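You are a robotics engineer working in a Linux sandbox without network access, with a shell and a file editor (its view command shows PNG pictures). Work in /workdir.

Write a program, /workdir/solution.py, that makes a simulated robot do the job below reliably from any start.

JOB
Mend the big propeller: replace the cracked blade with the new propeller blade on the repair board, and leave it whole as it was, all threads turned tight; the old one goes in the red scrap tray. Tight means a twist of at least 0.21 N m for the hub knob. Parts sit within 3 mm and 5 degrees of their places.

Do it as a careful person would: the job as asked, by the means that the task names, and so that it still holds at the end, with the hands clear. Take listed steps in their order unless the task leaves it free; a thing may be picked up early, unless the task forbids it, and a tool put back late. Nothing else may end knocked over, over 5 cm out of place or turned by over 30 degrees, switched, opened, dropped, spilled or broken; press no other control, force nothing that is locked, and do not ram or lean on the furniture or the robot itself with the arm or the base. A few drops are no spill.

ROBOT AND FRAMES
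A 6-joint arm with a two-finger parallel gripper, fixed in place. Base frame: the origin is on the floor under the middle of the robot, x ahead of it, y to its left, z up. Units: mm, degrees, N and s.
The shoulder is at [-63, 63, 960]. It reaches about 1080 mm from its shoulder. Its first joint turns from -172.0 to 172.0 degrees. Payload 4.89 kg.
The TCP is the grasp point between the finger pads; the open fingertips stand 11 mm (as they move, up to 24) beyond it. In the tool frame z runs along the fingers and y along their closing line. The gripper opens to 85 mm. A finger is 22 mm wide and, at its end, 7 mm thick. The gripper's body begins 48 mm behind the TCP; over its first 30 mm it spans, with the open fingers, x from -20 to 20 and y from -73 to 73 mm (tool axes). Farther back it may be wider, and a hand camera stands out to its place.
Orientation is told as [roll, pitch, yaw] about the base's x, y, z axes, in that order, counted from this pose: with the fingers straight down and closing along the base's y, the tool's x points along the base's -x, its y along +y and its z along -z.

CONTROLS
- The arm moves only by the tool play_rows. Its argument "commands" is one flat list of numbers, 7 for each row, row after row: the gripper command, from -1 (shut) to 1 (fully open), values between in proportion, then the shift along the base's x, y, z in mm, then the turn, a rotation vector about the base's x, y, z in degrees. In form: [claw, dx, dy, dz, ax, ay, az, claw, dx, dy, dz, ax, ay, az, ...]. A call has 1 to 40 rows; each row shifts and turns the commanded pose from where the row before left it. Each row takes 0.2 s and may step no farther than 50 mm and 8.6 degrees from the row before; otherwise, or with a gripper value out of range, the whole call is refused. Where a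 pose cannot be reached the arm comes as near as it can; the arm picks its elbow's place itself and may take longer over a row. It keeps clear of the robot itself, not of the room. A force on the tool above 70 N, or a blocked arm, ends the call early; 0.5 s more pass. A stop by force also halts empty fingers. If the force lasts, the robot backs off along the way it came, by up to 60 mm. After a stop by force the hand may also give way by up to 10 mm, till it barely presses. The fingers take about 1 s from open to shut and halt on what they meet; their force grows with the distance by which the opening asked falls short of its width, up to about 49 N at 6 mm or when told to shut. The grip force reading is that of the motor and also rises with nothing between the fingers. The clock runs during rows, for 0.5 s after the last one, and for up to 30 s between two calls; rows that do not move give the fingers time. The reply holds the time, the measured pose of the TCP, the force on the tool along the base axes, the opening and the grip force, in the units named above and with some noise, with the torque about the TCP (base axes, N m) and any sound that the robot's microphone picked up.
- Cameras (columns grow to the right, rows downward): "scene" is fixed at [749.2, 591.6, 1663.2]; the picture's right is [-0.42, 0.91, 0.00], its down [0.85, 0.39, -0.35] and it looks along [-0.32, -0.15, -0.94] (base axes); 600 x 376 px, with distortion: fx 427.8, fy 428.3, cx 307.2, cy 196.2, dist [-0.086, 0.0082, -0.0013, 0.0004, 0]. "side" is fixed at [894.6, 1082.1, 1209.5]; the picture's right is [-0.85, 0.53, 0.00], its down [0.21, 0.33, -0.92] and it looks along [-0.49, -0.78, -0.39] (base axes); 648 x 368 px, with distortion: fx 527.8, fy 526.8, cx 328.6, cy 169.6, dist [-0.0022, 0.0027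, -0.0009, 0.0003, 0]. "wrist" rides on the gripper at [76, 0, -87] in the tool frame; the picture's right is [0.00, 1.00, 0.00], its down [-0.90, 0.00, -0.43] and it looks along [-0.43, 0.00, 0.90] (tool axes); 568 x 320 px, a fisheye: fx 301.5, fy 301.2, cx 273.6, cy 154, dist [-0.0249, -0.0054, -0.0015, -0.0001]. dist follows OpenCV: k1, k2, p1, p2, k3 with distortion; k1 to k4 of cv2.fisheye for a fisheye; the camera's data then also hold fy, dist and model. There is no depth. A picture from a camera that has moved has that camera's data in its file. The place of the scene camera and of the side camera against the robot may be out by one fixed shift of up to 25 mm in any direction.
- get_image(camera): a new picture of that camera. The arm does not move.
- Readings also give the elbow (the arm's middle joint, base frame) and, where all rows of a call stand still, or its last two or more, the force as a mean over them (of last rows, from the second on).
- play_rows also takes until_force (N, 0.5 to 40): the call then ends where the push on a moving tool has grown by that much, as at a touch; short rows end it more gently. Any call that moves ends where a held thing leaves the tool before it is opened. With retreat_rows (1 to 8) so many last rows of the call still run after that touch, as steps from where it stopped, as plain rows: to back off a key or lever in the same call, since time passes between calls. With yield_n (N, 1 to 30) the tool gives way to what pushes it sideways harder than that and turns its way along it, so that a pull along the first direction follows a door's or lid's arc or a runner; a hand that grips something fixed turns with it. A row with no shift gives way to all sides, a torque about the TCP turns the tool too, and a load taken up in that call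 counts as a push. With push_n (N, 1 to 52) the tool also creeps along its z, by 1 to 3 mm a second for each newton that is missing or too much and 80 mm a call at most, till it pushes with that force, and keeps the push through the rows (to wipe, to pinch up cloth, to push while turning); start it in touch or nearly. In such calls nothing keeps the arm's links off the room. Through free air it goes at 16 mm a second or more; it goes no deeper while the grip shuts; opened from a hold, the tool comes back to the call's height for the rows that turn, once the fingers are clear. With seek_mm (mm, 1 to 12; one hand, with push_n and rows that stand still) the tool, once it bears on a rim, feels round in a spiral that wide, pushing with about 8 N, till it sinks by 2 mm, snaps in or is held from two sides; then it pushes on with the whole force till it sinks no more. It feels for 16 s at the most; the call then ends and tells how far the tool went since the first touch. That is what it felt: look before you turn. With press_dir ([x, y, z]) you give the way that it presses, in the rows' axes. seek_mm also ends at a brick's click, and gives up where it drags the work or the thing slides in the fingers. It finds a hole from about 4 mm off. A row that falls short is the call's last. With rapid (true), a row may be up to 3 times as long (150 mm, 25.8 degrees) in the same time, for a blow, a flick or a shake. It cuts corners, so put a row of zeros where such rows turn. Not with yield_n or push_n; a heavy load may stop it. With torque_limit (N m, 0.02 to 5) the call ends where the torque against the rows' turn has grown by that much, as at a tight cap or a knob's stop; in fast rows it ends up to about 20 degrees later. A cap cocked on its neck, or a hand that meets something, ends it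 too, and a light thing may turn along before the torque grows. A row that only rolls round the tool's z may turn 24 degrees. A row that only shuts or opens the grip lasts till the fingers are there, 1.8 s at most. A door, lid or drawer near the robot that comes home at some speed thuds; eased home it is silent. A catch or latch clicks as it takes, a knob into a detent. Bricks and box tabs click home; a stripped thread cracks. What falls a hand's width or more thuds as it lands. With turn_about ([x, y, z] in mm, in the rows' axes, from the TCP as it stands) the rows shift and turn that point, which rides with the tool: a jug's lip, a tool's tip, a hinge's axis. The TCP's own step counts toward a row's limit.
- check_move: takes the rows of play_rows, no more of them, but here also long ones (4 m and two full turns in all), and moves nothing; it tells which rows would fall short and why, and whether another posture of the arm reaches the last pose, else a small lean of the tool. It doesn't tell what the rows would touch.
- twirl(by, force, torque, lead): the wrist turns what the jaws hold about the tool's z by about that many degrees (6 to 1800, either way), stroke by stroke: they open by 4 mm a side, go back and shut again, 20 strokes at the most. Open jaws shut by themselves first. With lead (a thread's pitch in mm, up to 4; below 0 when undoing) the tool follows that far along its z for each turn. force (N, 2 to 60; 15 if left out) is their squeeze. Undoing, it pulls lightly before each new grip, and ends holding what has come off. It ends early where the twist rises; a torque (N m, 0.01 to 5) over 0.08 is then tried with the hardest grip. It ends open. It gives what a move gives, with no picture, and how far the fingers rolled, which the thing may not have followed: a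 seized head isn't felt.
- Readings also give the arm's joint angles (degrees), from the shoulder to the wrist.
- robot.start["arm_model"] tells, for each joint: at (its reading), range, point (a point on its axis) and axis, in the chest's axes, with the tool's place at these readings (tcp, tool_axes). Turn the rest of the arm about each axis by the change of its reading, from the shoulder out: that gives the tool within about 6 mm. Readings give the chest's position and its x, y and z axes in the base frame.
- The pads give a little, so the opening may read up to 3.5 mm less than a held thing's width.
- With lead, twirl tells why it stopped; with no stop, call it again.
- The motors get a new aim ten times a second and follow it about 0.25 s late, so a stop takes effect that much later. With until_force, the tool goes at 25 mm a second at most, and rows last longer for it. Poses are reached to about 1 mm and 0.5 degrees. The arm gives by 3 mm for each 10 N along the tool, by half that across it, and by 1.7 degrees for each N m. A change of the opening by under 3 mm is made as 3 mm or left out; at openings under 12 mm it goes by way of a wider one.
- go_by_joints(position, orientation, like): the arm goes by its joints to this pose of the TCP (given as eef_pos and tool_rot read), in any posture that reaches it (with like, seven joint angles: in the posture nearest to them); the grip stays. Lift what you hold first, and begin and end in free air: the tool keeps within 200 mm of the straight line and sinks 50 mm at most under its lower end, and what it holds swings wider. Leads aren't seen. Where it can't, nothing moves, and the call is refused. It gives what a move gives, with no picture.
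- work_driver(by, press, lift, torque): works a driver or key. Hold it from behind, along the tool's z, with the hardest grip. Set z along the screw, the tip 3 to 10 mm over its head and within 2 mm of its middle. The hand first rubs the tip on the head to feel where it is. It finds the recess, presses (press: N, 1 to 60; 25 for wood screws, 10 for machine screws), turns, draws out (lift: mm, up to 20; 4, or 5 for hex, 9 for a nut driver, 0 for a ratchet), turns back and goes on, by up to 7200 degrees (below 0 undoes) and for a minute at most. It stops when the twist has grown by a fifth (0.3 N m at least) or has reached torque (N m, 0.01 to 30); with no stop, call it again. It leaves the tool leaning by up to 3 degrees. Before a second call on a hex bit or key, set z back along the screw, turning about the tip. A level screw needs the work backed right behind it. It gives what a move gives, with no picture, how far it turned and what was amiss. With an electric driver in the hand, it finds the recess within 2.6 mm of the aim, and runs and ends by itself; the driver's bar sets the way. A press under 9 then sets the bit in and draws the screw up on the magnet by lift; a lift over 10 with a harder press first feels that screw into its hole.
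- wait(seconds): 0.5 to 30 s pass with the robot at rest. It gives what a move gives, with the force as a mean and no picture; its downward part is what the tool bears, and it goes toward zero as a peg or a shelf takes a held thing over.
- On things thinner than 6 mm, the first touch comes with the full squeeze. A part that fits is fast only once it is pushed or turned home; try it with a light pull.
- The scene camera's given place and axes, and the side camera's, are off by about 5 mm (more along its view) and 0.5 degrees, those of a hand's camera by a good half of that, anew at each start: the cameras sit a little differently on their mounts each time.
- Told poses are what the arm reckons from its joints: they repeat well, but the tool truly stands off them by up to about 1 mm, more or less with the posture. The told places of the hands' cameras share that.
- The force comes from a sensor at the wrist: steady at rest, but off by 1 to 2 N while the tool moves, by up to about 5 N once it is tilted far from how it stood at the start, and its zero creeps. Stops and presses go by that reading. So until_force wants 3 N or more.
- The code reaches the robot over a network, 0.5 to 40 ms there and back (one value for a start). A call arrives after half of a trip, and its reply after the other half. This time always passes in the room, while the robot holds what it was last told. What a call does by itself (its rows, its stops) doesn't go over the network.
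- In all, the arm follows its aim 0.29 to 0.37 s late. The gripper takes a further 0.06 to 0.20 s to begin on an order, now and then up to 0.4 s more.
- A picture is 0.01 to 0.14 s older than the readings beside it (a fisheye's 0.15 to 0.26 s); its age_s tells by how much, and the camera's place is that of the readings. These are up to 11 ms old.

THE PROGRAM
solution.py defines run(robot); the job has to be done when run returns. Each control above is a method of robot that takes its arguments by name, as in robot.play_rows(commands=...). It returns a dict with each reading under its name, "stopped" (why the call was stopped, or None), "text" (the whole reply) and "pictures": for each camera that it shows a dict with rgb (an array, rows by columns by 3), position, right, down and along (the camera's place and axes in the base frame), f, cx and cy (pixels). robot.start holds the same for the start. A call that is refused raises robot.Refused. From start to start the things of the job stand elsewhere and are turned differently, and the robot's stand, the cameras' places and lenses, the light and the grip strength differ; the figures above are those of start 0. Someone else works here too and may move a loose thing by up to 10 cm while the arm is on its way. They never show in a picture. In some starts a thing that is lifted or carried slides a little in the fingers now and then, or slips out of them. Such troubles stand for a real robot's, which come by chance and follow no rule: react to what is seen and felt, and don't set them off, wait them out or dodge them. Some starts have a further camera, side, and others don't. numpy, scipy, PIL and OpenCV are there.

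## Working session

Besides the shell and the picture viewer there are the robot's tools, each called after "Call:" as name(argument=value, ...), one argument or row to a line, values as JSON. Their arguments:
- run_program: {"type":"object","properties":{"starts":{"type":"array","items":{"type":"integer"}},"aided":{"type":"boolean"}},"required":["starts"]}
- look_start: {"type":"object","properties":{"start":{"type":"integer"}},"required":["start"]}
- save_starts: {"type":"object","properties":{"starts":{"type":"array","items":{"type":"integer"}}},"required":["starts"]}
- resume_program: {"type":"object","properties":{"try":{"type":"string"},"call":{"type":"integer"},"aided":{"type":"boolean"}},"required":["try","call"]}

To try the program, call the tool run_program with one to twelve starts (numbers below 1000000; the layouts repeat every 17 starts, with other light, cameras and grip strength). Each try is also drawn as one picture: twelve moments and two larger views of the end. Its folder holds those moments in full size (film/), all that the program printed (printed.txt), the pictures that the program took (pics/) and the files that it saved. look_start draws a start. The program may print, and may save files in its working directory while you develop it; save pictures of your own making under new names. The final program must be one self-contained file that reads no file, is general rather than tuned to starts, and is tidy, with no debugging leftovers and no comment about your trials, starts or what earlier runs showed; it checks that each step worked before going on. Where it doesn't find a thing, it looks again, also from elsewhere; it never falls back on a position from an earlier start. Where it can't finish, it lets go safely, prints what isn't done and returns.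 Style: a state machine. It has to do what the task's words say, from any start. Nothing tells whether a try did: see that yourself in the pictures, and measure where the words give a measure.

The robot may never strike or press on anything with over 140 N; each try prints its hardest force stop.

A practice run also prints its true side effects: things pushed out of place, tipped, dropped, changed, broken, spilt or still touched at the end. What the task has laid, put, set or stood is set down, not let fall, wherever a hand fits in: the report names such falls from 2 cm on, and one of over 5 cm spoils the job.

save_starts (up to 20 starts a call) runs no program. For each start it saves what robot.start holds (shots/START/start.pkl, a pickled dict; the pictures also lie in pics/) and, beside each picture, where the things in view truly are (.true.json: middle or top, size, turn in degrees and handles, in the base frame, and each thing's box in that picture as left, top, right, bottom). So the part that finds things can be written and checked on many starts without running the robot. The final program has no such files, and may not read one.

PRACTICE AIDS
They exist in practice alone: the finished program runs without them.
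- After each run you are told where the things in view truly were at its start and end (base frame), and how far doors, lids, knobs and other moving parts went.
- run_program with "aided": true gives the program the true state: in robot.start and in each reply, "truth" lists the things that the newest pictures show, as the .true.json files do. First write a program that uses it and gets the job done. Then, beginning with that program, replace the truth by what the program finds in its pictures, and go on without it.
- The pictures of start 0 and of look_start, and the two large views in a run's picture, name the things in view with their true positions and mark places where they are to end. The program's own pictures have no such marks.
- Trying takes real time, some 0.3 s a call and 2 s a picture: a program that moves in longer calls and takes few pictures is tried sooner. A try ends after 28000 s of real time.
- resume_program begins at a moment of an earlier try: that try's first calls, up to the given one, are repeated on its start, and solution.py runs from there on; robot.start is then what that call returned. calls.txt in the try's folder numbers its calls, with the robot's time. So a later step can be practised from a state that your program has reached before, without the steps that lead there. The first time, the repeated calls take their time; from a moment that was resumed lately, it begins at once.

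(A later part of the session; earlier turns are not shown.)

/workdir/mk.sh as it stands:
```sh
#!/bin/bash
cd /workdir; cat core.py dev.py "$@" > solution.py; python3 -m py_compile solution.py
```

```bash
cd /workdir && sed -n 900,1419p core.py
```

```text
        blocks.append((self.hub, [-300, wall[0], BOARD_Z], [300, wall[1], BOARD_Z + 22]))
        for name, pose in self.places.items():
            if name != but:
                blocks += [(pose, *box) for box in (TRAY_BOXES if name == "tray" else SHAPES[name].boxes)]
        return blocks

    def sights(self, views, name):
        """The views, without the pixels of known things that look like the one named."""
        alike = {"knob": ["tray"], "tray": ["knob"], "yoke": []}.get(
            name, [other for other in SHAPES if SHAPES[other] is BLADE and other != name])
        solids = [self.places[other].out(solid) for other in alike if other in self.places
                  for solid in SHAPES[other].solids]
        if name == "yoke":
            solids.append(self.hub.out(slab(-40, 40, 17, PLATE_Z - 5, PLATE_Z, 1)))
        return [(view, view.without(solids)) for view in views]

    # ------------------------------------------------------------ looking

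    def look(self):
        """A picture from the hand, in which a held part does not count."""
        view = self.arm.look(self.mount)
        if self.held:
            view.open = view.without([(view.hand @ self.grip).out(solid) for solid in SHAPES[self.held].solids])
        return view

    def look_from(self, hand):
        """A picture from this pose of the hand, or from as near to it as the arm reaches."""
        self.rise()
        for shortfall in (0, 12, 25, 45, 70, 100, 150):
            nearer = Pose(hand.p - shortfall * outwards(hand), hand.R)
            if self.arm.reaches(nearer):
                self.travel(nearer)
                break
        return self.look()

    def facing_board(self, x, y, z):
        """A hand pose over the hub's frame (y towards the robot) with the camera on the robot's side."""
        return self.hub.moved(x, y * self.front, z, yaw=-90 * self.front)

    def overview(self, number):
        x, y, z, lengthwise = LOOKOUTS[number]
        if not self.held and self.arm.gap < 80:
            self.rise()
            self.arm.open(85)
        if lengthwise:
            return self.look_from(self.reachable(self.hub.moved(x, y * self.front, z), 0))
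        return self.look_from(self.facing_board(x, y, z))

    def find_propeller(self):
        """The hub's frame, roughly: from the room's cameras first, then from the hand's."""
        start, heights = self.arm.pose, np.arange(600, 1001, 20)
        self.arm.open(85)
        for attempt in range(6):
            pictures = self.robot.start["pictures"]
            if attempt:
                swing = turn([0, 0, (0, 25, -25, 50, -50, 0)[attempt]])
                self.arm.move(Pose(swing @ start.p + 60 * UP, swing @ start.R))
                views = [self.arm.look(self.mount)] + [
                    View(self.robot.get_image(camera=name)["pictures"][name]) for name in pictures if name != "wrist"]
            else:
                views = [View(picture) for name, picture in pictures.items() if name != "wrist"]
            found = [item for view in views
                     for item in spot([(view, view.open)], PROPELLER, heights, [4, 4, 10, 0, 0, 2], count=3)]
            for score, rough in sorted(found, key=lambda item: -item[0])[:2]:
                if score < 0.45:
                    break
                self.set_hub(rough)
                views = [self.look_from(self.facing_board(x, 40, 200)) for x in (-70, 70)]
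                seen = spot([(view, view.open) for view in views], PROPELLER, rough.p[2] + np.arange(-90, 91, 6),
                            [3, 3, 5, 0, 0, 1.5], rough.p, 130, 2)
                if seen and seen[0][0] > 0.7:
                    return seen[0][1]
        self.hub = None
        raise Setback("the propeller is not to be seen")

    def set_hub(self, pose):
        self.hub = level(pose.p, pose.yaw)
        self.front = 1 if self.hub.into([0, 0, 0])[1] > 0 else -1

    def calibrate(self):
        """Measure the hub and the camera's mounting together, from all round and by one touch."""
        views = [self.look_from(self.facing_board(x, 0, 95)) for x in (-105, 105)]
        _, pose = polish([(view, view.open) for view in views], PROPELLER, self.hub, [3, 3, 6, 0, 0, 1])
        marks = [np.mean([crack_marks(view, pose.moved(yaw=yaw) @ SEATS["new blade"])
                          for view in views if abs(pose.moved(yaw=yaw).into(view.pose.p)[0] - 105) < 60])
                 for yaw in (0, 180)]
        if max(marks) < 0.02 + 2 * min(marks):
            raise Setback("the cracked blade cannot be told from the sound one")
        self.set_hub(pose.moved(yaw=180 * int(np.argmax(marks))))
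        self.fit_mount(views, 8, (16, 12, 8, 5, 3, 2))
        views += [self.look_from(self.hub.moved(x, 0, z, yaw=yaw))
                  for x, z, yaw in ((-25, 62, 180), (0, 58, -90 * self.front), (60, 120, 0), (15, 58, 0))]
        self.fit_mount(views, 8, (24, 18, 12, 8, 5, 3, 2))
        self.hub = self.hub.at_height(self.knob_top() - KNOB_TOP_Z)
        self.fit_mount(views, 0, (10, 6, 4, 3, 2, 2))

    def fit_mount(self, views, height_spread, spans):
        score, pose, mount = adjust(views, hub_edges, self.hub, [10, 10, height_spread, 0, 0, 3], spans, self.mount)
        if score < 0.7:
            raise Setback("the hub does not show clearly")
        self.set_hub(pose)
        self.mount = mount

    def knob_top(self):
        """The height of the knob on the hub, felt with shut fingers."""
        seated = self.hub.moved(z=KNOB_TOP_Z + finger_reach(0))
        self.travel(seated, 0)
        if not self.arm.move(seated.raised(-10), 2, touch=4):
            raise Setback("the knob is not on the hub")
        self.arm.move(self.arm.aim.raised(-1.2))
        top = self.arm.pose.p[2] - finger_reach(0)
        self.rise()
        return top

    def measure_hub(self, edges, x):
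        """Look at the hub from x along it and follow a small shift of the stand."""
        for shift, height in ((0, TRAVEL_Z), (-12, TRAVEL_Z + 20)):
            view = self.look_from(self.hub.moved(x + shift, 0, height))
            score, pose, _ = adjust([view], edges, self.hub, [2, 2, 0, 0, 0, 0.3])
            if score > 0.65:
                self.hub = pose
                self.places.update({name: self.seat(name) for name in self.mounted - {"knob"}})
                return True
        return False

    def blade_swing(self, name):
        """How far the middle of a mounted blade lies off the hub's line."""
        seat = self.seat(name)
        if self.arm.gap < 45:
            self.rise()
            self.arm.open(50)
        for x in (105, 85):
            view = self.look_from(self.reachable(seat.moved(x).at_height(self.hub.p[2] + TRAVEL_Z), 0))
            score, pose, _ = adjust([view], wing_edges, seat, [1, 0.2, 0.2, 0, 0, 2], (12, 8, 5, 3, 2))
            if score > 0.5:
                return seat.into(pose.out(BLADE.middle))[1]
        raise Setback(f"the {name} does not show on the hub")

    def locate(self, name):
        """Measure a thing's pose: where it was last, or else wherever it can be spotted."""
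        last = self.places.pop(name, None)
        self.mounted.discard(name)
        if last is not None and self.inspect(name, last):
            return self.places[name]
        for number in range(len(LOOKOUTS)):
            if self.search(name, self.overview(number)):
                return self.places[name]
        raise Setback(f"the {name} is not to be found")

    def candidates(self, name, views, near, radius):
        shape = SHAPES[name]
        heights = self.board + np.array([15] if shape is TRAY else [-5, 6, 16, 28, 40, 52, 64])
        spread = [5, 5, 0, 0, 0, 3] if shape is TRAY else [4, 3, 4, 0, 5, 3]
        found = spot(self.sights(views, name), shape, heights, spread, near, radius)
        return [pose for score, pose in found if score > 0.25]

    def search(self, name, view):
        """Inspect what looks like the thing in an overview; tell whether it was found."""
        guesses = self.candidates(name, [view], self.hub.out([0, 70 * self.front, 0]), 400)
        guesses = [guess for guess in guesses if self.hub.into(guess.p)[1] * self.front > -120]
        return any(self.inspect(name, guess) for guess in guesses[:2])

    def inspect(self, name, guess):
        """Look at a thing closely from two sides; note its pose if it is there."""
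        shape = SHAPES[name]
        guess = self.canonical(name, guess)
        middle = level(guess.out([60 if shape is BLADE else 0, 0, 0]), guess.yaw)
        middle = middle.at_height(self.hub.p[2] + TRAVEL_Z)
        if shape is TRAY:
            spread, views = [6, 6, 1, 0, 0, 3], [self.look_from(self.reachable(middle.moved(z=25), 0))]
        else:
            side = self.hub.moved(yaw=-90 * self.front).yaw
            across = min((middle.moved(yaw=yaw) for yaw in (90, -90)), key=lambda p: abs(wrap(p.yaw - side)))
            spread = [4, 4, 4, 8, 4, 4]
            views = [self.look_from(self.reachable(across, 5)), self.look_from(self.reachable(middle, 0))]
        sights, fits = self.sights(views, name), []
        for start in [guess] + self.candidates(name, views, middle.p, 160 if shape is BLADE else 70)[:3]:
            for attitude in self.attitudes(name, start):
                score, pose, _ = adjust(views, shape.edges, attitude, spread)
                colours = likeness(sights, shape, pose.p[None], pose.R[None])[0]
                overturned = shape is BLADE and pose.R[2, 2] < 0
                fits.append((score - 0.15 * overturned if colours > 0.15 else 0, pose))
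        score, pose = max(fits, key=lambda fit: fit[0])
        if score < 0.45 or (name == "new blade" and crack_marks(views[0], pose) > 0.03):
            return False
        pose = self.canonical(name, pose)
        if pose.tilt < 12:
            flat_score, flat, _ = adjust(views, shape.edges, level(pose.p, pose.yaw), [2, 2, 2, 0, 0, 2], (4, 3, 2))
            pose = flat if flat_score > score - 0.1 else pose
        self.places[name] = self.knob_way_up(pose, views[0]) if name == "knob" else pose
        return True

    def knob_way_up(self, pose, view):
        """The knob's pose with z towards its top, told by the hole in its underside."""
        if pose.tilt > 55:
            axis = level(pose.p, pose.moved(pitch=90).yaw).at_height(self.hub.p[2] + TRAVEL_Z)
            hand = max((axis.moved(yaw=yaw).moved(-70) for yaw in (0, 180)),
                       key=lambda hand: self.hub.into(hand.p)[1] * self.front + 300 * self.arm.can_turn_to(hand))
            self.arm.open(70)
            view = self.look_from(hand)
            pose = adjust([view], knob_edges, pose, [2, 2, 1, 0, 0, 0])[1]
        return pose.moved(roll=180) if shows_hole(view, pose) == (pose.into(view.pose.p)[2] > 0) else pose

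    def still_there(self, name):
        """From where the hand is: tell whether a thing lies where it was seen, and follow a small shift."""
        shape = SHAPES[name]
        score, pose, _ = adjust([self.look()], shape.edges, self.places[name], [2, 2, 0, 0, 0, 2 * (shape is not KNOB)])
        if score > 0.45:
            self.places[name] = pose
        return score > 0.45

    def reachable(self, hand, ahead):
        """The hand pose, or its opposite if the wrist cannot turn to it, moved so far ahead."""
        return (hand if self.arm.can_turn_to(hand) else hand.moved(yaw=180)).moved(ahead)

    @staticmethod
    def attitudes(name, pose):
        """The ways in which a thing may lie at this pose."""
        if name == "knob":
            slants = [(0, 0), *product(range(0, 180, 30), [90]), *product(range(0, 360, 90), [35])]
            return [level(pose.p, yaw).moved(pitch=pitch) for yaw, pitch in slants]
        rolls = {"tray": [0], "yoke": [0, 45, -45, 90]}.get(name, [0, 35, -35, 180])
        return [pose.moved(roll=roll) for roll in rolls]

    def canonical(self, name, pose):
        """Of the poses that look the same, the one most like the hub's.

        A yoke on its side is taken to have rolled away from the stand. A slanted knob has its y level.
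        """
        away = self.hub.R[:, 1] * np.sign(self.hub.into(pose.p)[1])
        if name in ("yoke", "knob") and pose.R[:, 2] @ (UP + 0.5 * away) < 0:
            pose = pose.moved(roll=180)
        if name == "knob" and pose.tilt > 12:
            return pose.moved(yaw=np.degrees(np.arctan2(pose.R[2, 1], pose.R[2, 0])))
        yaws = {"knob": range(0, 360, 2), "yoke": (0, 180), "tray": (0, 180)}.get(name, (0,))
        return max((pose.moved(yaw=yaw) for yaw in yaws), key=lambda p: p.R[:, 0] @ self.hub.R[:, 0])

    def measure_grip(self):
        """See how a part that is held the plain way sits in the fingers now."""
        if not self.plain_grip(20):
            return
        shape, view = SHAPES[self.held], self.arm.look(self.mount)
        edges = root_edges if shape is BLADE else shape.edges
        spread = {YOKE: [2, 0.5, 2, 0, 3, 0.3], KNOB: [1.5, 0.5, 1.5, 0, 0, 0], BLADE: [1, 0.5, 0.7, 0, 2, 0]}[shape]
        score, pose, _ = adjust([view], edges, view.hand @ self.grip, spread, (6, 4, 3, 2))
        if score > 0.5:
            self.grip = view.hand.inverse() @ pose

    # ------------------------------------------------------------ moving the hand

    def above(self, hand):
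        """The hand drawn back along its fingers to the height for travelling."""
        return hand.moved(z=max(self.hub.p[2] + TRAVEL_Z - hand.p[2], 0) / hand.R[2, 2])

    def rise(self):
        if self.arm.aim.p[2] < self.hub.p[2] + TRAVEL_Z - 1:
            self.arm.move(self.above(self.arm.aim), 20)

    def travel(self, goal, gap=None):
        """Go clear over everything to above goal, with the fingers opened to gap."""
        self.rise()
        if gap is not None:
            self.arm.open(gap)
        goal = self.above(goal)
        if self.arm.aim.p[2] > goal.p[2] + 150:
            self.arm.move(goal.raised(100))
        self.arm.move(goal, 20 if self.held else 40)

    def has_room(self, hand, points, blocks, room):
        """Whether points of the hand keep room from the blocks on its way down, and the arm gets there."""
        (roll, pitch, _), top = hand.angles, self.above(hand)
        if not (np.clip([roll, pitch], *np.add(LEAN, [[-3], [3]])) == [roll, pitch]).all():
            return False
        return (self.arm.can_turn_to(hand)
                and all(distance_to(blocks, between(hand, top, share).out(points)) > room
                        for share in (0, 0.08, 0.16, 0.25, 0.35, 0.5, 0.7))
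                and self.arm.reaches(top))

    def over_knob(self, yaw, rise):
        height = SEATS["knob"].p[2] + rise - KNOB.depth + finger_reach(KNOB.width)
        return level(self.hub.p + height * UP, yaw)

    def go_round_knob(self):
        rise = np.clip(self.places["knob"].p[2] - self.seat("knob").p[2] - 0.5, 0, 7)
        self.travel(self.over_knob(self.hub.yaw, rise), 42)
        if self.arm.move(self.over_knob(self.hub.yaw, rise), 5, touch=8):
            raise Setback("the fingers did not get round the knob")

    def centre_on_hub(self):
        lowest = self.over_knob(0, 0).p[2]
        self.arm.move(level([*self.hub.p[:2], max(self.arm.aim.p[2], lowest)], self.arm.aim.yaw))

    def hand_for(self, goal):
        return goal @ self.grip.inverse()

    # ------------------------------------------------------------ handling parts

    @staticmethod
    def righting(grip):
        """The hand's lean that brings a part held so as near to upright as it can come."""
        axis = np.cross(grip.R[:, 2], UP)[:2]
        roll, pitch = np.clip(grip.tilt * axis / (np.linalg.norm(axis) + 1e-9), *LEAN)
        return Pose([0, 0, 0], turn([roll, pitch, 0]))

    def grips(self, name):
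        """Ways to take a part where it lies, the best first: (its pose in the hand, its width)."""
        shape, pose, ways = SHAPES[name], self.places[name], []
        if name == "cracked blade" and pose.R[2, 2] < 0:
            pose = pose.moved(roll=180)
        quarter = max(turn([[0, 0, 0], [180, 0, 0], [90, 0, 0], [-90, 0, 0], [0, 90, 0], [0, -90, 0]]),
                      key=lambda R: (pose.R @ R)[2, 2])
        lying, half = pose @ Pose([0, 0, 0], quarter), np.round(np.abs(quarter.T @ shape.half), 1)
        spins = range(-180, 180, 15 if half[0] == half[1] else 180 if shape is BLADE else 90)
        for spin, shift, pitch, lift in product(spins, (0, 8, -8, 18, -18, 30, -30), (0, 14, -14, 28, -28, 42), (0, 2)):
            length, width = 2 * (half[1::-1] if spin % 180 else half[:2])
            if abs(shift) > max(length / 2 - 8, 0):
                continue
            slant = np.radians(abs(pitch))
            depth = min(shape.depth, (half[2] - 1.3 - 11 * np.sin(slant)) / np.cos(slant)) - lift
            hand = lying.moved(yaw=spin).moved(shift, pitch=pitch).moved(z=finger_reach(width) - depth)
            grip = hand.inverse() @ pose
            cost = (abs(spin) / 30 + abs(shift) / 3 + abs(pitch) / 2 + 3 * lift + 40 * (width > 70)
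                    + max((self.righting(grip) @ grip).tilt, 45))
            ways.append((cost, hand.inverse() @ self.places[name], width))
        return [way[1:] for way in sorted(ways, key=lambda way: way[0])]

    def plan_grip(self, name):
        """A grip for which the hand has room: (the part's pose in the hand, width, opening), or None."""
        pose, blocks, grips = self.places[name], self.blocks(but=name), self.grips(name)
        floor = min(self.board, pose.out(np.vstack(SHAPES[name].solids))[:, 2].min())
        for (grip, width), slack in product(grips, (16, 8)):
            hand, gap = pose @ grip.inverse(), min(width + slack, 85)
            points = hand_points(width + 1, gap)
            if hand.out(points)[:, 2].min() > floor + 0.3 and self.has_room(hand, points, blocks, 0.6):
                return grip, width, gap
        return None

    def pull_clear(self, name):
        """Set the shut fingers on a part and draw it away from the stand."""
        shape, pose, points = SHAPES[name], self.places[name], hand_points(0)
        away = self.hub.R[:, 1] * (-self.front if self.hub.into(pose.p)[1] * self.front < -8 else self.front)
        for lean, x, yaw in product((0, 15, 28, 40), (50, 0, 100) if shape is BLADE else (0,), (-90 * self.front, 0, 180)):
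            hand = Pose([0, 0, 0], turn(lean * np.cross(UP, away)) @ self.hub.moved(yaw=yaw).R)
            tips = hand.out(points)
            top = pose.out([x, 0, 0]) + (np.abs(pose.R[2, 1:]) @ shape.half[1:]) * UP
            hand.p = top - tips[tips[:, 2] < tips[:, 2].min() + 0.5].mean(0)
            if self.has_room(hand, points, self.blocks(but=name), 0.5):
                self.travel(hand, 0)
                self.arm.move(hand.moved(z=12), 10)
                if self.arm.move(hand.moved(z=-8), 2, touch=5):
                    self.arm.move(Pose(self.arm.aim.p + 30 * away, hand.R), 3, touch=20)
                self.arm.move(self.arm.aim.moved(z=8), 4)
                return

    def pick(self, name):
        """Grip a part where it was seen and lift it free."""
        plan = self.plan_grip(name)
        if plan is None:
            self.pull_clear(name)
            raise Setback(f"there was no room for the fingers round the {name}")
        grip, width, gap = plan
        hand = self.places[name] @ grip.inverse()
        self.travel(hand, gap)
        self.arm.move(hand.moved(z=25), 20)
        if name in self.mounted:
            self.mounted.remove(name)
        elif self.still_there(name):
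            hand = self.places[name] @ grip.inverse()
            self.arm.move(hand.moved(z=14), 10)
        else:
            raise Setback(f"the {name} is no longer where it was")
        if self.arm.move(hand, 3, touch=6) and np.linalg.norm(self.arm.pose.p - hand.p) > 2.5:
            raise Setback(f"the fingers did not get round the {name}")
        if not self.arm.grip(width):
            raise Setback(f"the fingers did not close on the {name}")
        if name == "knob" and grip.tilt < 45:
            grip = grip.moved(yaw=-grip.yaw)
        self.take_over(name, Pose(self.arm.pose.into(self.places[name].p) * [1, 0, 1], grip.R))
        if self.arm.move(self.arm.aim.moved(z=18 if hand.tilt < 10 else 35), 4, touch=15):
            self.arm.open(gap)
            raise Setback(f"the {name} is caught")
        self.measure_grip()

    def take_over(self, name, grip):
        self.held, self.grip = name, grip
        self.places.pop(name, None)
        self.mounted.discard(name)

    def plain_grip(self, slant=6):
        """Whether the part is held from above, near its middle and across its width."""
        return self.grip.rotation < slant and abs(self.grip.p[0]) < 6

    def fetch(self, name):
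        """Pick a part up for fitting. One that could only be gripped askew is laid down flat first."""
        self.pick(name)
        if self.plain_grip():
            return True
        self.lay_aside()
        return False

    def clear_height(self, goal, margin):
        """The height of the hand at which it and its load pass over all on the way to goal."""
        load = np.vstack([self.grip.out(SHAPES[self.held].shell), hand_points(self.arm.load)])
        points = np.vstack([pose.at_height(0).out(load) for pose in self.arm.path(goal, 8, 4)])
        height = self.board - points[:, 2].min()
        for frame, low, high in self.blocks():
            corners = frame.out(list(product(*zip(low, high))))
            flat = level(frame.p, frame.yaw)
            outer, local = flat.into(corners)[:, :2], flat.into(points)[:, :2]
            over = ((local > outer.min(0) - 5) & (local < outer.max(0) + 5)).all(1)
            if over.any():
                height = max(height, corners[:, 2].max() - points[over, 2].min())
        return height + margin

    def carry(self, goal, above=12):
        """Bring the held part to above goal, no higher than needed. The stand is left or met squarely."""
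        end = self.hand_for(goal)
        legs = [end]
        for near, far in ((self.arm.aim, end), (end, self.arm.aim)):
            x, y, _ = self.hub.into(near.p)
            if abs(y) < 35 <= abs(self.hub.into(far.p)[1]):
                legs.insert(0, Pose(self.hub.out([x, 65 * self.front, 0]), near.R))
        for leg in legs:
            height = self.clear_height(leg, 16 if SHAPES[self.held] is BLADE else 10)
            if leg is end:
                height = max(height, end.p[2] + above)
            if abs(height - self.arm.aim.p[2]) > 2:
                self.arm.move(self.arm.aim.at_height(height), 15)
            self.arm.move(leg.at_height(height), 25)

    def set_down(self, goal):
        """Lower the part to goal and let go once it rests there. Tells whether it did."""
        self.measure_grip()
        hand = self.hand_for(goal)
        touched = self.arm.move(hand.raised(-16), 3, touch=4)
        if touched and self.arm.pose.p[2] > hand.p[2] + 9:
            self.arm.move(self.arm.aim.raised(15), 5)
            return False
        if abs(hand.angles[0]) > 15:
            self.arm.move(self.arm.aim.raised(4))
        self.let_go(self.arm.pose @ self.grip)
        return True

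    def lower_here(self):
        self.arm.move(self.arm.aim.at_height(self.board), 3, touch=4)
        self.let_go(self.arm.pose @ self.grip)

    def let_go(self, place):
        self.places[self.held], self.held = place, None
        self.arm.open(self.arm.gap + 10)
        self.rise()

    def free_spot(self):
        """A pose for the held part on bare board, as upright as the hand can make it, with room round it."""
        shape, blocks, view = SHAPES[self.held], self.blocks(), self.survey_view
        lean, spots = self.righting(self.grip), []
        wanted = [0, PARKING[shape] if lean.tilt < 10 else 95]
        patch = grid(np.arange(-24, 25, 8), np.arange(-24, 25, 8), 0)
        patch = np.vstack([patch + [x, 0, 0] for x in np.arange(shape.shell[:, 0].min() + 13, shape.shell[:, 0].max(), 28)])
        for rank, yaw in enumerate((-(lean @ self.grip).yaw, 0, 180, -90 * self.front)):
            part = self.hub.moved(yaw=yaw) @ lean @ self.grip
            part.p = -part.R @ shape.middle * [1, 1, 0]
            lowest = part.out(np.vstack(shape.solids))[:, 2].min()
            for x, y in product(range(-255, 256, 15), range(55, 146, 5)):
                pose = Pose(part.p + self.hub.out([x, y * self.front, BOARD_Z - lowest]), part.R)
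                points = level(pose.p, pose.yaw).at_height(self.board).out(patch)
                bare = np.mean(view.colours[(*view.index(points), WOOD)] > 0.5)
                room = min(distance_to(blocks, points + 4 * UP), 8)
                spots.append((np.hypot(*np.subtract(wanted, [x, y])) + 60 * rank - 25 * room - 600 * bare, pose))
        fingers = hand_points(self.arm.load + 1, self.arm.load + 10)
        for _, pose in sorted(spots, key=lambda spot: spot[0])[:600]:
            if self.has_room(self.hand_for(pose), fingers, blocks, 3):
                return pose
        raise Setback("there is no free place on the board")

    def lay_aside(self):
        for _ in range(3):
            goal = self.free_spot()
            self.carry(goal)
            if self.set_down(goal):
                return
            self.fixed.append((level(goal.p, self.hub.yaw).at_height(self.board), [-30, -30, 0], [30, 30, 25]))
        raise Setback("there is no free place on the board")

    def park(self, name):
        """Tell whether the part lies out of the way; if not, lay it aside."""
        pose = self.locate(name)
        if pose.p[2] < self.board + 10 and pose.tilt < 10 and abs(self.hub.into(pose.p)[1]) > 50:
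            return True
        self.pick(name)
        self.lay_aside()
        return False

    def insert(self, depth):
        """Lower the held part over the pins, feeling round for them if it lands on their tops."""
        name = self.held
        seat = self.seat(name)
        self.carry(seat, depth + 6)
        self.measure_grip()
        offsets = [(0, 0), (1, 0), (-1, 0), (0, 1), (0, -1), (1, 1), (-1, -1), (1, -1), (-1, 1), (2, 0), (-2, 0),
                   (0, 2), (0, -2), (3, 0), (-3, 0)]
        for x, y in offsets:
            hand = self.hand_for(seat.moved(1.1 * x, 1.1 * y))
            self.arm.move(hand.raised(depth + 4), 5)
            touched = self.arm.move(hand.raised(-5), 1.5, touch=6)
            height = self.arm.pose.p[2] - hand.p[2]
            if touched and 2 < height < depth - 2.5:
                self.arm.move(hand.raised(-3), 1, touch=12)
                height = self.arm.pose.p[2] - hand.p[2]
            if height < 3:
                self.let_go(seat.raised(0.2))
                return
            self.arm.move(self.arm.aim.at_height(hand.p[2] + max(depth, height) + 4), 5)
            if (x, y) in ((0, 0), (0, -1)):
                self.measure_grip()
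        raise Setback(f"the {name} did not go onto the pins")


def run(robot):
    Mender(robot).run()
```

```bash
cd /workdir && ./mk.sh drop.py
```

```text
(no output)
```

Call:
run_program(
  starts=[22,23,24,25,26,27],
  aided=true,
)

```text
start 22: the program ran to its end; ended at 1024 s after 696 calls; force stops 0; side effects: none; picture: runs/017_start22/film.png
truly, at the start (base frame, mm): propeller blade middle [634.0, 674.0, 812.0], turned 135.0 degrees; propeller blade middle [496.0, 642.0, 778.0], turned -45.0 degrees; hub yoke middle [703.0, 605.0, 820.0], turned -45.0 degrees; hub knob middle [703.0, 605.0, 832.0], turned -45.0 degrees; cracked blade middle [772.0, 536.0, 812.0], turned -45.0 degrees; scrap top [746.0, 393.0, 766.0], turned -45.0 degrees
truly, at the end (base frame, mm): propeller blade middle [635.0, 674.0, 812.0], turned 135.0 degrees; propeller blade middle [708.0, 511.0, 770.0], turned -41.0 degrees; hub yoke middle [640.0, 542.0, 766.0], turned -45.0 degrees; hub knob middle [604.0, 507.0, 769.0], turned 135.0 degrees; cracked blade middle [746.0, 390.0, 772.0], turned -45.0 degrees; scrap top [746.0, 392.0, 766.0], turned -45.0 degrees; repair board middle [661.0, 562.0, 767.0], turned -45.0 degrees; propeller stand middle [703.0, 605.0, 797.0], turned -45.0 degrees; red scrap tray middle [746.0, 392.0, 775.0], turned -45.0 degrees; lock nut middle [786.0, 779.0, 877.0], turned -45.0 degrees; aisle side small motor middle [786.0, 779.0, 857.0], turned to 0.0 degrees (shut 0.0, open 360.0); aisle side propeller middle [771.0, 786.0, 870.0], turned -45.0 degrees; lock nut middle [983.0, 726.0, 877.0], turned -45.0 degrees; outer propeller middle [983.0, 710.0, 870.0], turned -45.0 degrees; outer small motor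 middle [983.0, 726.0, 857.0], turned to -0.0 degrees (shut 0.0, open 360.0); flight pack middle [1019.0, 409.0, 768.0], turned -52.0 degrees
truly, parts that move: aisle side small motor turns from 0 (shut) to 360 (open) degrees: 0 at the start, 0 to 0 on the way, 0 at the end; outer small motor turns from 0 (shut) to 360 (open) degrees: -0 at the start, -0 to -0 on the way, -0 at the end; phone stand turns from 0 (shut) to 44 (open) degrees: 44 at the start, 44 to 44 on the way, 44 at the end; phone power button slides from 0 (shut) to 1 (open) mm: -0 at the start, -0 to -0 on the way, -0 at the end; aisle side heavy motor turns from 0 (shut) to 360 (open) degrees: 0 at the start, 0 to 0 on the way, 0 at the end; receiver record button slides from 0 (shut) to 1 (open) mm: -0 at the start, -0 to -0 on the way, -0 at the end

start 23: the program ran to its end; ended at 668 s after 367 calls; force stops 0; side effects: none; picture: runs/017_start23/film.png
truly, at the start (base frame, mm): propeller blade middle [599.0, 567.0, 812.0], turned 135.0 degrees; propeller blade middle [461.0, 536.0, 778.0], turned -45.0 degrees; hub yoke middle [668.0, 499.0, 820.0], turned -45.0 degrees; hub knob middle [668.0, 499.0, 832.0], turned -45.0 degrees; cracked blade middle [737.0, 430.0, 812.0], turned -45.0 degrees; scrap top [711.0, 286.0, 766.0], turned -45.0 degrees; red scrap tray middle [711.0, 286.0, 775.0], turned -45.0 degrees; repair board middle [626.0, 456.0, 767.0], turned -45.0 degrees; propeller stand middle [668.0, 499.0, 797.0], turned -45.0 degrees
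truly, at the end (base frame, mm): propeller blade middle [600.0, 568.0, 812.0], turned 135.0 degrees; propeller blade middle [737.0, 430.0, 812.0], turned -45.0 degrees; hub yoke middle [669.0, 498.0, 820.0], turned -44.0 degrees; hub knob middle [668.0, 498.0, 838.0], turned 115.0 degrees; cracked blade middle [708.0, 299.0, 772.0], turned -44.0 degrees; scrap top [710.0, 286.0, 766.0], turned -45.0 degrees; propeller stand middle [668.0, 498.0, 797.0], turned -45.0 degrees; repair board middle [626.0, 456.0, 767.0], turned -45.0 degrees; lock nut middle [751.0, 672.0, 877.0], turned -45.0 degrees; aisle side small motor middle [751.0, 672.0, 857.0], turned to 0.0 degrees (shut 0.0, open 360.0); aisle side propeller middle [736.0, 679.0, 870.0], turned -45.0 degrees; red scrap tray middle [710.0, 286.0, 775.0], turned -45.0 degrees; lock nut middle [948.0, 620.0, 877.0], turned -45.0 degrees; outer propeller middle [948.0, 604.0, 870.0], turned -45.0 degrees; outer small motor middle [948.0, 620.0, 857.0], turned to -0.0 degrees (shut 0.0, open 360.0); phone middle [711.0, 816.0, 828.0], turned -48.0 degrees
truly, parts that move: aisle side small motor turns from 0 (shut) to 360 (open) degrees: 0 at the start, 0 to 0 on the way, 0 at the end; outer small motor turns from 0 (shut) to 360 (open) degrees: -0 at the start, -0 to -0 on the way, -0 at the end; battery strap turns from 0 (shut) to 150 (open) degrees: -0 at the start, -0 to -0 on the way, -0 at the end; receiver band button slides from 0 (shut) to 1 (open) mm: -0 at the start, -0 to -0 on the way, -0 at the end; receiver channel button slides from 0 (shut) to 1 (open) mm: -0 at the start, -0 to -0 on the way, -0 at the end; phone power button slides from 0 (shut) to 1 (open) mm: -0 at the start, -0 to -0 on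 the way, -0 at the end; aisle side heavy motor turns from 0 (shut) to 360 (open) degrees: 0 at the start, 0 to 0 on the way, 0 at the end

start 24: the program ran to its end; ended at 649 s after 428 calls; force stops 0; side effects: none; picture: runs/017_start24/film.png
truly, at the start (base frame, mm): propeller blade middle [564.0, 674.0, 812.0], turned 135.0 degrees; propeller blade middle [426.0, 642.0, 778.0], turned -45.0 degrees; hub yoke middle [633.0, 605.0, 820.0], turned -45.0 degrees; hub knob middle [633.0, 605.0, 832.0], turned -45.0 degrees; cracked blade middle [702.0, 536.0, 812.0], turned -45.0 degrees; scrap top [675.0, 393.0, 766.0], turned -45.0 degrees
truly, at the end (base frame, mm): propeller blade middle [564.0, 674.0, 812.0], turned 135.0 degrees; propeller blade middle [700.0, 535.0, 812.0], turned -45.0 degrees; hub yoke middle [632.0, 604.0, 820.0], turned -45.0 degrees; hub knob middle [632.0, 605.0, 838.0], turned -45.0 degrees; cracked blade middle [676.0, 391.0, 772.0], turned -45.0 degrees; scrap top [675.0, 393.0, 766.0], turned -45.0 degrees; propeller stand middle [632.0, 605.0, 797.0], turned -45.0 degrees; repair board middle [590.0, 562.0, 767.0], turned -45.0 degrees; lock nut middle [715.0, 779.0, 877.0], turned -45.0 degrees; aisle side small motor middle [715.0, 779.0, 857.0], turned to 0.0 degrees (shut 0.0, open 360.0); aisle side propeller middle [700.0, 786.0, 870.0], turned -45.0 degrees; red scrap tray middle [675.0, 393.0, 775.0], turned -45.0 degrees; outer propeller middle [912.0, 710.0, 870.0], turned -45.0 degrees; phone middle [676.0, 922.0, 828.0], turned -48.0 degrees; long-legged drone middle [846.0, 872.0, 828.0], turned -45.0 degrees; marker sheet middle [639.0, 940.0, 753.0], its own corners [[485.0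, 1037.0, 753.0], [599.0, 763.0, 753.0], [793.0, 843.0, 753.0], [679.0, 1118.0, 754.0]], 100% lying open
truly, parts that move: aisle side small motor turns from 0 (shut) to 360 (open) degrees: 0 at the start, 0 to 0 on the way, 0 at the end; outer small motor turns from 0 (shut) to 360 (open) degrees: -0 at the start, -0 to -0 on the way, -0 at the end; battery strap turns from 0 (shut) to 150 (open) degrees: -0 at the start, -0 to -0 on the way, -0 at the end; receiver band button slides from 0 (shut) to 1 (open) mm: -0 at the start, -0 to -0 on the way, -0 at the end; inner whip aerial turns from 0 (shut) to 75 (open) degrees: -0 at the start, -0 to -0 on the way, -0 at the end; phone power button slides from 0 (shut) to 1 (open) mm: -0 at the start, -0 to -0 on the way, -0 at the end; aisle side heavy motor turns from 0 (shut) to 360 (open) degrees: 0 at the start, 0 to 0 on the way, 0 at the end

start 25: the program ran to its end; ended at 2391 s after 2230 calls; force stops 0; side effects: none; picture: runs/017_start25/film.png
truly, at the start (base frame, mm): propeller blade middle [670.0, 568.0, 812.0], turned 135.0 degrees; propeller blade middle [532.0, 536.0, 778.0], turned -45.0 degrees; hub yoke middle [739.0, 499.0, 820.0], turned -45.0 degrees; hub knob middle [739.0, 499.0, 832.0], turned -45.0 degrees; cracked blade middle [808.0, 430.0, 812.0], turned -45.0 degrees; scrap top [781.0, 287.0, 766.0], turned -45.0 degrees; repair board middle [696.0, 456.0, 767.0], turned -45.0 degrees; propeller stand middle [739.0, 499.0, 797.0], turned -45.0 degrees; propeller nut middle [326.0, 888.0, 907.0], turned -45.0 degrees
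truly, at the end (base frame, mm): propeller blade middle [670.0, 568.0, 812.0], turned 134.0 degrees; propeller blade middle [726.0, 373.0, 768.0], turned -59.0 degrees; hub yoke middle [636.0, 396.0, 766.0], turned -45.0 degrees; hub knob middle [666.0, 426.0, 769.0], turned 42.0 degrees; cracked blade middle [773.0, 265.0, 774.0], turned -37.0 degrees; scrap top [774.0, 267.0, 768.0], turned -37.0 degrees; red scrap tray middle [773.0, 267.0, 777.0], turned -37.0 degrees; repair board middle [696.0, 456.0, 767.0], turned -45.0 degrees; propeller stand middle [739.0, 499.0, 797.0], turned -45.0 degrees; flight pack middle [1055.0, 303.0, 768.0], turned -52.0 degrees; orange pack plus lead middle [1113.0, 242.0, 761.0]; orange pack minus lead middle [1116.0, 249.0, 761.0]; lock nut middle [822.0, 673.0, 877.0], turned -45.0 degrees; aisle side small motor middle [822.0, 673.0, 857.0], turned to 0.0 degrees (shut 0.0, open 360.0); aisle side propeller middle [806.0, 680.0, 870.0], turned -45.0 degrees; outer small motor middle [1019.0, 620.0, 857.0], turned to -0.0 degrees (shut 0.0, open 360.0)
truly, parts that move: aisle side small motor turns from 0 (shut) to 360 (open) degrees: 0 at the start, 0 to 0 on the way, 0 at the end; outer small motor turns from 0 (shut) to 360 (open) degrees: -0 at the start, -0 to -0 on the way, -0 at the end; battery strap turns from 0 (shut) to 150 (open) degrees: -0 at the start, -0 to -0 on the way, -0 at the end; phone stand turns from 0 (shut) to 44 (open) degrees: 44 at the start, 44 to 44 on the way, 44 at the end; receiver channel button slides from 0 (shut) to 1 (open) mm: -0 at the start, -0 to -0 on the way, -0 at the end; receiver search button slides from 0 (shut) to 1 (open) mm: -0 at the start, -0 to -0 on the way, -0 at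 the end; phone power button slides from 0 (shut) to 1 (open) mm: -0 at the start, -0 to -0 on the way, -0 at the end; aisle side heavy motor turns from 0 (shut) to 360 (open) degrees: 0 at the start, 0 to 0 on the way, 0 at the end

start 26: the program ran to its end; ended at 985 s after 735 calls; force stops 0; side effects: none; picture: runs/017_start26/film.png
truly, at the start (base frame, mm): propeller blade middle [635.0, 603.0, 812.0], turned 135.0 degrees; propeller blade middle [497.0, 571.0, 778.0], turned -45.0 degrees; hub yoke middle [704.0, 534.0, 820.0], turned -45.0 degrees; hub knob middle [704.0, 534.0, 832.0], turned -45.0 degrees; cracked blade middle [773.0, 465.0, 812.0], turned -45.0 degrees; scrap top [746.0, 322.0, 766.0], turned -45.0 degrees
truly, at the end (base frame, mm): propeller blade middle [635.0, 603.0, 812.0], turned 135.0 degrees; propeller blade middle [496.0, 570.0, 778.0], turned -46.0 degrees; hub yoke middle [601.0, 432.0, 766.0], turned -45.0 degrees; hub knob middle [642.0, 460.0, 769.0], turned -172.0 degrees; cracked blade middle [770.0, 463.0, 812.0], turned -47.0 degrees; scrap top [746.0, 322.0, 766.0], turned -45.0 degrees; propeller stand middle [704.0, 534.0, 797.0], turned -45.0 degrees; repair board middle [661.0, 491.0, 767.0], turned -45.0 degrees; lock nut middle [787.0, 708.0, 877.0], turned -45.0 degrees; aisle side small motor middle [787.0, 708.0, 857.0], turned to 0.0 degrees (shut 0.0, open 360.0); aisle side propeller middle [771.0, 715.0, 870.0], turned -45.0 degrees; red scrap tray middle [746.0, 322.0, 775.0], turned -45.0 degrees; lock nut middle [984.0, 655.0, 877.0], turned -45.0 degrees; outer propeller middle [983.0, 639.0, 870.0], turned -45.0 degrees; outer small motor middle [984.0,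 655.0, 857.0], turned to -0.0 degrees (shut 0.0, open 360.0); cream flight battery middle [866.0, 809.0, 881.0], turned -45.0 degrees
truly, parts that move: aisle side small motor turns from 0 (shut) to 360 (open) degrees: 0 at the start, 0 to 0 on the way, 0 at the end; outer small motor turns from 0 (shut) to 360 (open) degrees: -0 at the start, -0 to -0 on the way, -0 at the end; battery strap turns from 0 (shut) to 150 (open) degrees: -0 at the start, -0 to -0 on the way, -0 at the end; phone stand turns from 0 (shut) to 44 (open) degrees: 44 at the start, 44 to 44 on the way, 44 at the end; receiver channel button slides from 0 (shut) to 1 (open) mm: -0 at the start, -0 to -0 on the way, -0 at the end; phone power button slides from 0 (shut) to 1 (open) mm: -0 at the start, -0 to -0 on the way, -0 at the end; aisle side heavy motor turns from 0 (shut) to 360 (open) degrees: 0 at the start, 0 to 0 on the way, 0 at the end; receiver record button slides from 0 (shut) to 1 (open) mm: -0 at the start, -0 to -0 on the way, -0 at the end
solution.py:1426: UserWarning: Gimbal lock detected. Setting third angle to zero since it is not possible to uniquely determine all angles.
  m=_M[0]; _LOG.write('%6.1f #%d '%(m.arm.reply['t'],_N[0])+' '.join(str(x) for x in a)+'\n'); _LOG.flush()

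start 27: the program ran to its end; ended at 1180 s after 729 calls; force stops 0; side effects: none; picture: runs/017_start27/film.png
truly, at the start (base frame, mm): propeller blade middle [705.0, 603.0, 812.0], turned 135.0 degrees; propeller blade middle [567.0, 571.0, 778.0], turned -45.0 degrees; hub yoke middle [774.0, 534.0, 820.0], turned -45.0 degrees; hub knob middle [774.0, 534.0, 832.0], turned -45.0 degrees; cracked blade middle [843.0, 465.0, 812.0], turned -45.0 degrees; scrap top [817.0, 322.0, 766.0], turned -45.0 degrees
truly, at the end (base frame, mm): propeller blade middle [706.0, 604.0, 812.0], turned 134.0 degrees; propeller blade middle [566.0, 570.0, 778.0], turned -46.0 degrees; hub yoke middle [679.0, 439.0, 766.0], turned -45.0 degrees; hub knob middle [716.0, 467.0, 769.0], turned -164.0 degrees; cracked blade middle [804.0, 428.0, 764.0], turned -46.0 degrees; scrap top [811.0, 315.0, 766.0], turned -41.0 degrees; repair board middle [732.0, 492.0, 767.0], turned -45.0 degrees; propeller stand middle [774.0, 534.0, 797.0], turned -45.0 degrees; red scrap tray middle [811.0, 315.0, 775.0], turned -41.0 degrees; aisle side small motor middle [857.0, 708.0, 857.0], turned to 0.0 degrees (shut 0.0, open 360.0); aisle side propeller middle [841.0, 715.0, 870.0], turned -45.0 degrees; flight pack middle [1090.0, 338.0, 768.0], turned -52.0 degrees; outer propeller middle [1054.0, 640.0, 870.0], turned -45.0 degrees; orange pack plus lead middle [1148.0, 277.0, 761.0]; orange pack minus lead middle [1152.0, 284.0, 761.0]; cream flight battery middle [936.0, 809.0, 881.0], turned -45.0 degrees
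truly, parts that move: aisle side small motor turns from 0 (shut) to 360 (open) degrees: 0 at the start, 0 to 0 on the way, 0 at the end; outer small motor turns from 0 (shut) to 360 (open) degrees: -0 at the start, -0 to -0 on the way, -0 at the end; battery strap turns from 0 (shut) to 150 (open) degrees: -0 at the start, -0 to -0 on the way, -0 at the end; phone stand turns from 0 (shut) to 44 (open) degrees: 44 at the start, 44 to 44 on the way, 44 at the end; phone power button slides from 0 (shut) to 1 (open) mm: -0 at the start, -0 to -0 on the way, -0 at the end; aisle side heavy motor turns from 0 (shut) to 360 (open) degrees: 0 at the start, 0 to 0 on the way, 0 at the end
```

```bash
cd /workdir; python3 rep.py runs/017_* | cut -c1-420 | head -70
```

```text
017_start22: 
  #199 new>[71,-66,-47] y1 t60 !fit_blade: there was no room for the fingers round the new b !Not done: the job stopped at 'fit blade'; this and all later
017_start23: 
  #80 knob>[0,0,18] y52 t0
  #142 yoke>[0,-55,-54] y-1 t0 !#173 SOUND thud
  #174 cracked>[169,-112,-48] y1 t0 !#216 SOUND thud
  #217 new>[93,-57,-51] y18 t4
  #245 new>[-16,-94,-52] y5 t0
  #322 yoke>[0,0,0] y1 t0 !The propeller is mended.
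017_start24: 
  #120 yoke>[0,-65,-55] y0 t0
  #146 cracked>[97,-1,-9] y-1 t0 !scrap_blade: the cracked blade is no longer where it was
  #361 knob>[-2,-140,-52] y180 t0
  #391 knob>[-2,-65,-52] y178 t0 !The propeller is mended.
017_start25:  !survey: the knob is not on the hub
  #368 knob>[0,0,17] y41 t0 !#393 STOP stopped in row 17: the held thing left the tool; the  !unscrew_knob: the part slipped out of the fingers
  #430 yoke>[0,0,-1] y0 t0
  #451 yoke>[0,0,-1] y0 t0
  #507 cracked>[97,-2,-9] y0 t0
  #582 new>[80,-67,-46] y5 t65 !fit_blade: there was no room for the fingers round the new b
  #713 new>[83,-83,-53] y-5 t0 !#736 STOP stopped in row 4: the held thing left the tool; the c !fit_blade: the part slipped out of the fingers !fit_blade: the new blade is not to be found !Not done: the job stopped at 'fit blade'; this and all later
017_start26: 
  #81 knob>[3,-72,-52] y-38 t180
  #114 knob>[2,-91,-46] y-89 t90
  #172 yoke>[0,0,-1] y0 t0
  #198 yoke>[-1,-46,-55] y0 t0
  #252 cracked>[97,-3,-9] y-1 t1 !scrap_blade: the cracked blade is no longer where it was !Not done: the job stopped at 'scrap blade'; this and all lat
017_start27: 
  #80 knob>[0,0,18] y40 t0
  #104 knob>[6,-88,-51] y-118 t0
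  #145 yoke>[0,0,0] y0 t0
  #170 yoke>[1,1,0] y0 t0
  #230 cracked>[96,-54,-56] y0 t167 !scrap_blade: there was no room for the fingers round the cra !Not done: the job stopped at 'scrap blade'; this and all lat
```

```bash
cd /workdir && awk '/DROP new/{f=1} f' runs/017_start22/log.txt | cut -c1-200 | head -40; echo; awk '/DROP cracked/{f=1} f' runs/017_start26/log.txt | cut -c1-200 | head -24
```

```text
 414.1 #199 DROP new blade at [  2. -71. -10.]
 414.1 #199 PRINT fit_blade: dropped
 416.9 #201 == fit_blade
 425.6 #209   marks 0.024
 425.6 #209   inspect new blade True 0.49 0.24 [655.9 556.3 763.2|-56.0 -4.6 -45.1] err [ 0.8 -3.  -5. ] yaw -44 tilt 60
 428.2 #213   hub True [0.97] [702.8 605.1 820.7|0.0 0.0 -45.1]
 428.2 #213   plan new blade None
 438.2 #218     touch at [690.5 520.8 796.5|0.0 -0.4 45.0] goal z 792.5 [-0.1, 0.2, 1.9]
 442.1 #220   pulled new blade [669.3 499.5 804.9|0.1 0.0 45.0]
 442.1 #220 PRINT fit_blade: there was no room for the fingers round the new blade
 445.4 #222 == fit_blade
 451.5 #230   inspect new blade True 0.78 0.55 [653.2 557.2 771.6|-28.4 1.6 -40.4] err [ 0.3 -0.8 -0.4] yaw -40 tilt 25
 454.2 #234   hub True [0.95] [702.8 604.8 820.7|0.0 0.0 -45.1]
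 454.2 #234   plan new blade None
 464.7 #239     touch at [690.8 523.9 796.7|-0.3 -0.1 44.7] goal z 793.6 [0.5, 0.4, 1.6]
 468.6 #241   pulled new blade [670.2 503.8 804.8|-0.3 -0.2 44.7]
 468.6 #241 PRINT fit_blade: there was no room for the fingers round the new blade
 471.9 #243 == fit_blade
 478.2 #251   inspect new blade True 0.79 0.57 [653.2 557.3 771.6|-29.2 1.5 -40.5] err [ 0.4 -0.7 -0.2] yaw -40 tilt 25
 480.9 #255   hub True [0.91] [702.9 605.0 820.7|0.0 0.0 -45.1]
 480.9 #255   plan new blade None
 491.0 #260     touch at [691.7 525.3 796.6|0.1 0.0 44.8] goal z 793.8 [0.1, 0.1, 1.5]
 494.9 #262   pulled new blade [670.9 503.6 804.8|0.1 0.0 44.8]
 494.9 #262 PRINT fit_blade: there was no room for the fingers round the new blade
 498.2 #264 == fit_blade
 504.5 #272   inspect new blade True 0.77 0.58 [653.3 557.0 771.1|-29.1 1.5 -40.5] err [ 0.4 -1.1 -0.7] yaw -40 tilt 25
 507.2 #276   hub True [0.93] [702.9 605.1 820.7|0.0 0.0 -45.1]
 507.2 #276   plan new blade None
 517.5 #281     touch at [692.3 524.7 796.6|0.1 0.0 45.0] goal z 793.3 [0.7, 0.5, 1.4]
 521.4 #283   pulled new blade [671.1 503.7 804.9|0.1 -0.1 45.0]
 521.4 #283 PRINT fit_blade: there was no room for the fingers round the new blade
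 524.7 #285 == fit_blade
 531.0 #293   inspect new blade True 0.78 0.4 [653.3 557.2 771.7|-29.7 1.6 -40.5] err [ 0.5 -0.8 -0.2] yaw -40 tilt 25
 533.7 #297   hub True [0.93] [702.8 604.9 820.7|0.0 -0.0 -45.1]
 533.7 #297   plan new blade None
 543.9 #302     touch at [691.0 523.9 796.6|-0.2 0.0 44.7] goal z 793.9 [0.6, -0.1, 2.0]
 547.8 #304   pulled new blade [670.9 503.4 804.1|-0.2 0.0 44.7]
 547.8 #304 PRINT fit_blade: there was no room for the fingers round the new blade
 551.1 #306 == fit_blade
 557.4 #314   inspect new blade True 0.78 0.58 [653.3 557.2 771.5|-30.0 1.5 -40.4] err [ 0.4 -0.8 -0.4] yaw -40 tilt 25

 495.8 #252 DROP cracked blade at [ 24. -44.  23.]
 495.8 #252 PRINT scrap_blade: dropped
 498.6 #254 == scrap_blade
 501.5 #258   spot [(0.81, [755.5 315.2 762.8|0.0 0.0 134.2]), (0.61, [770.3 295.8 762.8|0.0 0.0 131.0])]
 501.5 #258   inspect tray True 0.91 0.91 [746.5 320.5 761.8|0.0 -0.0 -45.1] err [ 0.5 -1.5 -0.2] yaw -45 tilt 0
 510.6 #266   inspect cracked blade True 0.5 0.5 [721.1 516.8 811.6|-0.0 -0.0 -47.7] err [-0.1  0.2 -0.4] yaw -47 tilt 1
 510.6 #267   plan cracked blade ([-0.0 0.0 -23.5|0.0 0.0 0.0], np.float64(18.0), np.float64(34.0))
 516.2 #272   there cracked blade False [0.4] [721.1 516.8 811.6|-0.0 -0.0 -47.7] err [-0.1  0.2 -0.4] yaw -47 tilt 1
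 516.2 #272 PRINT scrap_blade: the cracked blade is no longer where it was
 518.9 #274 == scrap_blade
 521.8 #278   spot [(0.83, [757.3 316.7 762.8|0.0 0.0 135.5]), (0.5, [796.8 287.3 762.8|0.0 0.0 138.5])]
 521.8 #278   inspect tray True 0.87 0.87 [746.1 321.4 761.8|-0.0 -0.0 -45.1] err [ 0.1 -0.6 -0.2] yaw -45 tilt 0
 530.6 #286   inspect cracked blade True 0.65 0.64 [721.1 516.6 811.6|0.0 0.0 -47.5] err [ 0.1  0.1 -0.4] yaw -47 tilt 1
 530.6 #287   plan cracked blade ([-8.0 -0.0 -21.5|0.0 0.0 0.0], np.float64(18.0), np.float64(34.0))
 536.4 #292   there cracked blade False [0.34] [721.1 516.6 811.6|0.0 0.0 -47.5] err [ 0.1  0.1 -0.4] yaw -47 tilt 1
 536.4 #292 PRINT scrap_blade: the cracked blade is no longer where it was
 539.3 #294 == scrap_blade
 542.1 #298   spot [(0.83, [756.7 317.2 762.8|0.0 0.0 135.2]), (0.66, [772.2 299.4 762.8|0.0 0.0 133.3])]
 542.1 #298   inspect tray True 0.91 0.91 [746.6 320.7 762.0|-0.0 0.0 -45.1] err [ 0.6 -1.3  0. ] yaw -45 tilt 0
 551.0 #306   inspect cracked blade True 0.64 0.61 [721.2 516.6 811.1|0.0 0.0 -47.5] err [ 0.2  0.2 -0.9] yaw -47 tilt 1
 551.0 #307   plan cracked blade ([0.0 0.0 -23.5|0.0 0.0 0.0], np.float64(18.0), np.float64(34.0))
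 556.6 #312   there cracked blade False [0.41] [721.2 516.6 811.1|0.0 0.0 -47.5] err [ 0.2  0.2 -0.9] yaw -47 tilt 1
 556.6 #312 PRINT scrap_blade: the cracked blade is no longer where it was
 559.3 #314 == scrap_blade
```

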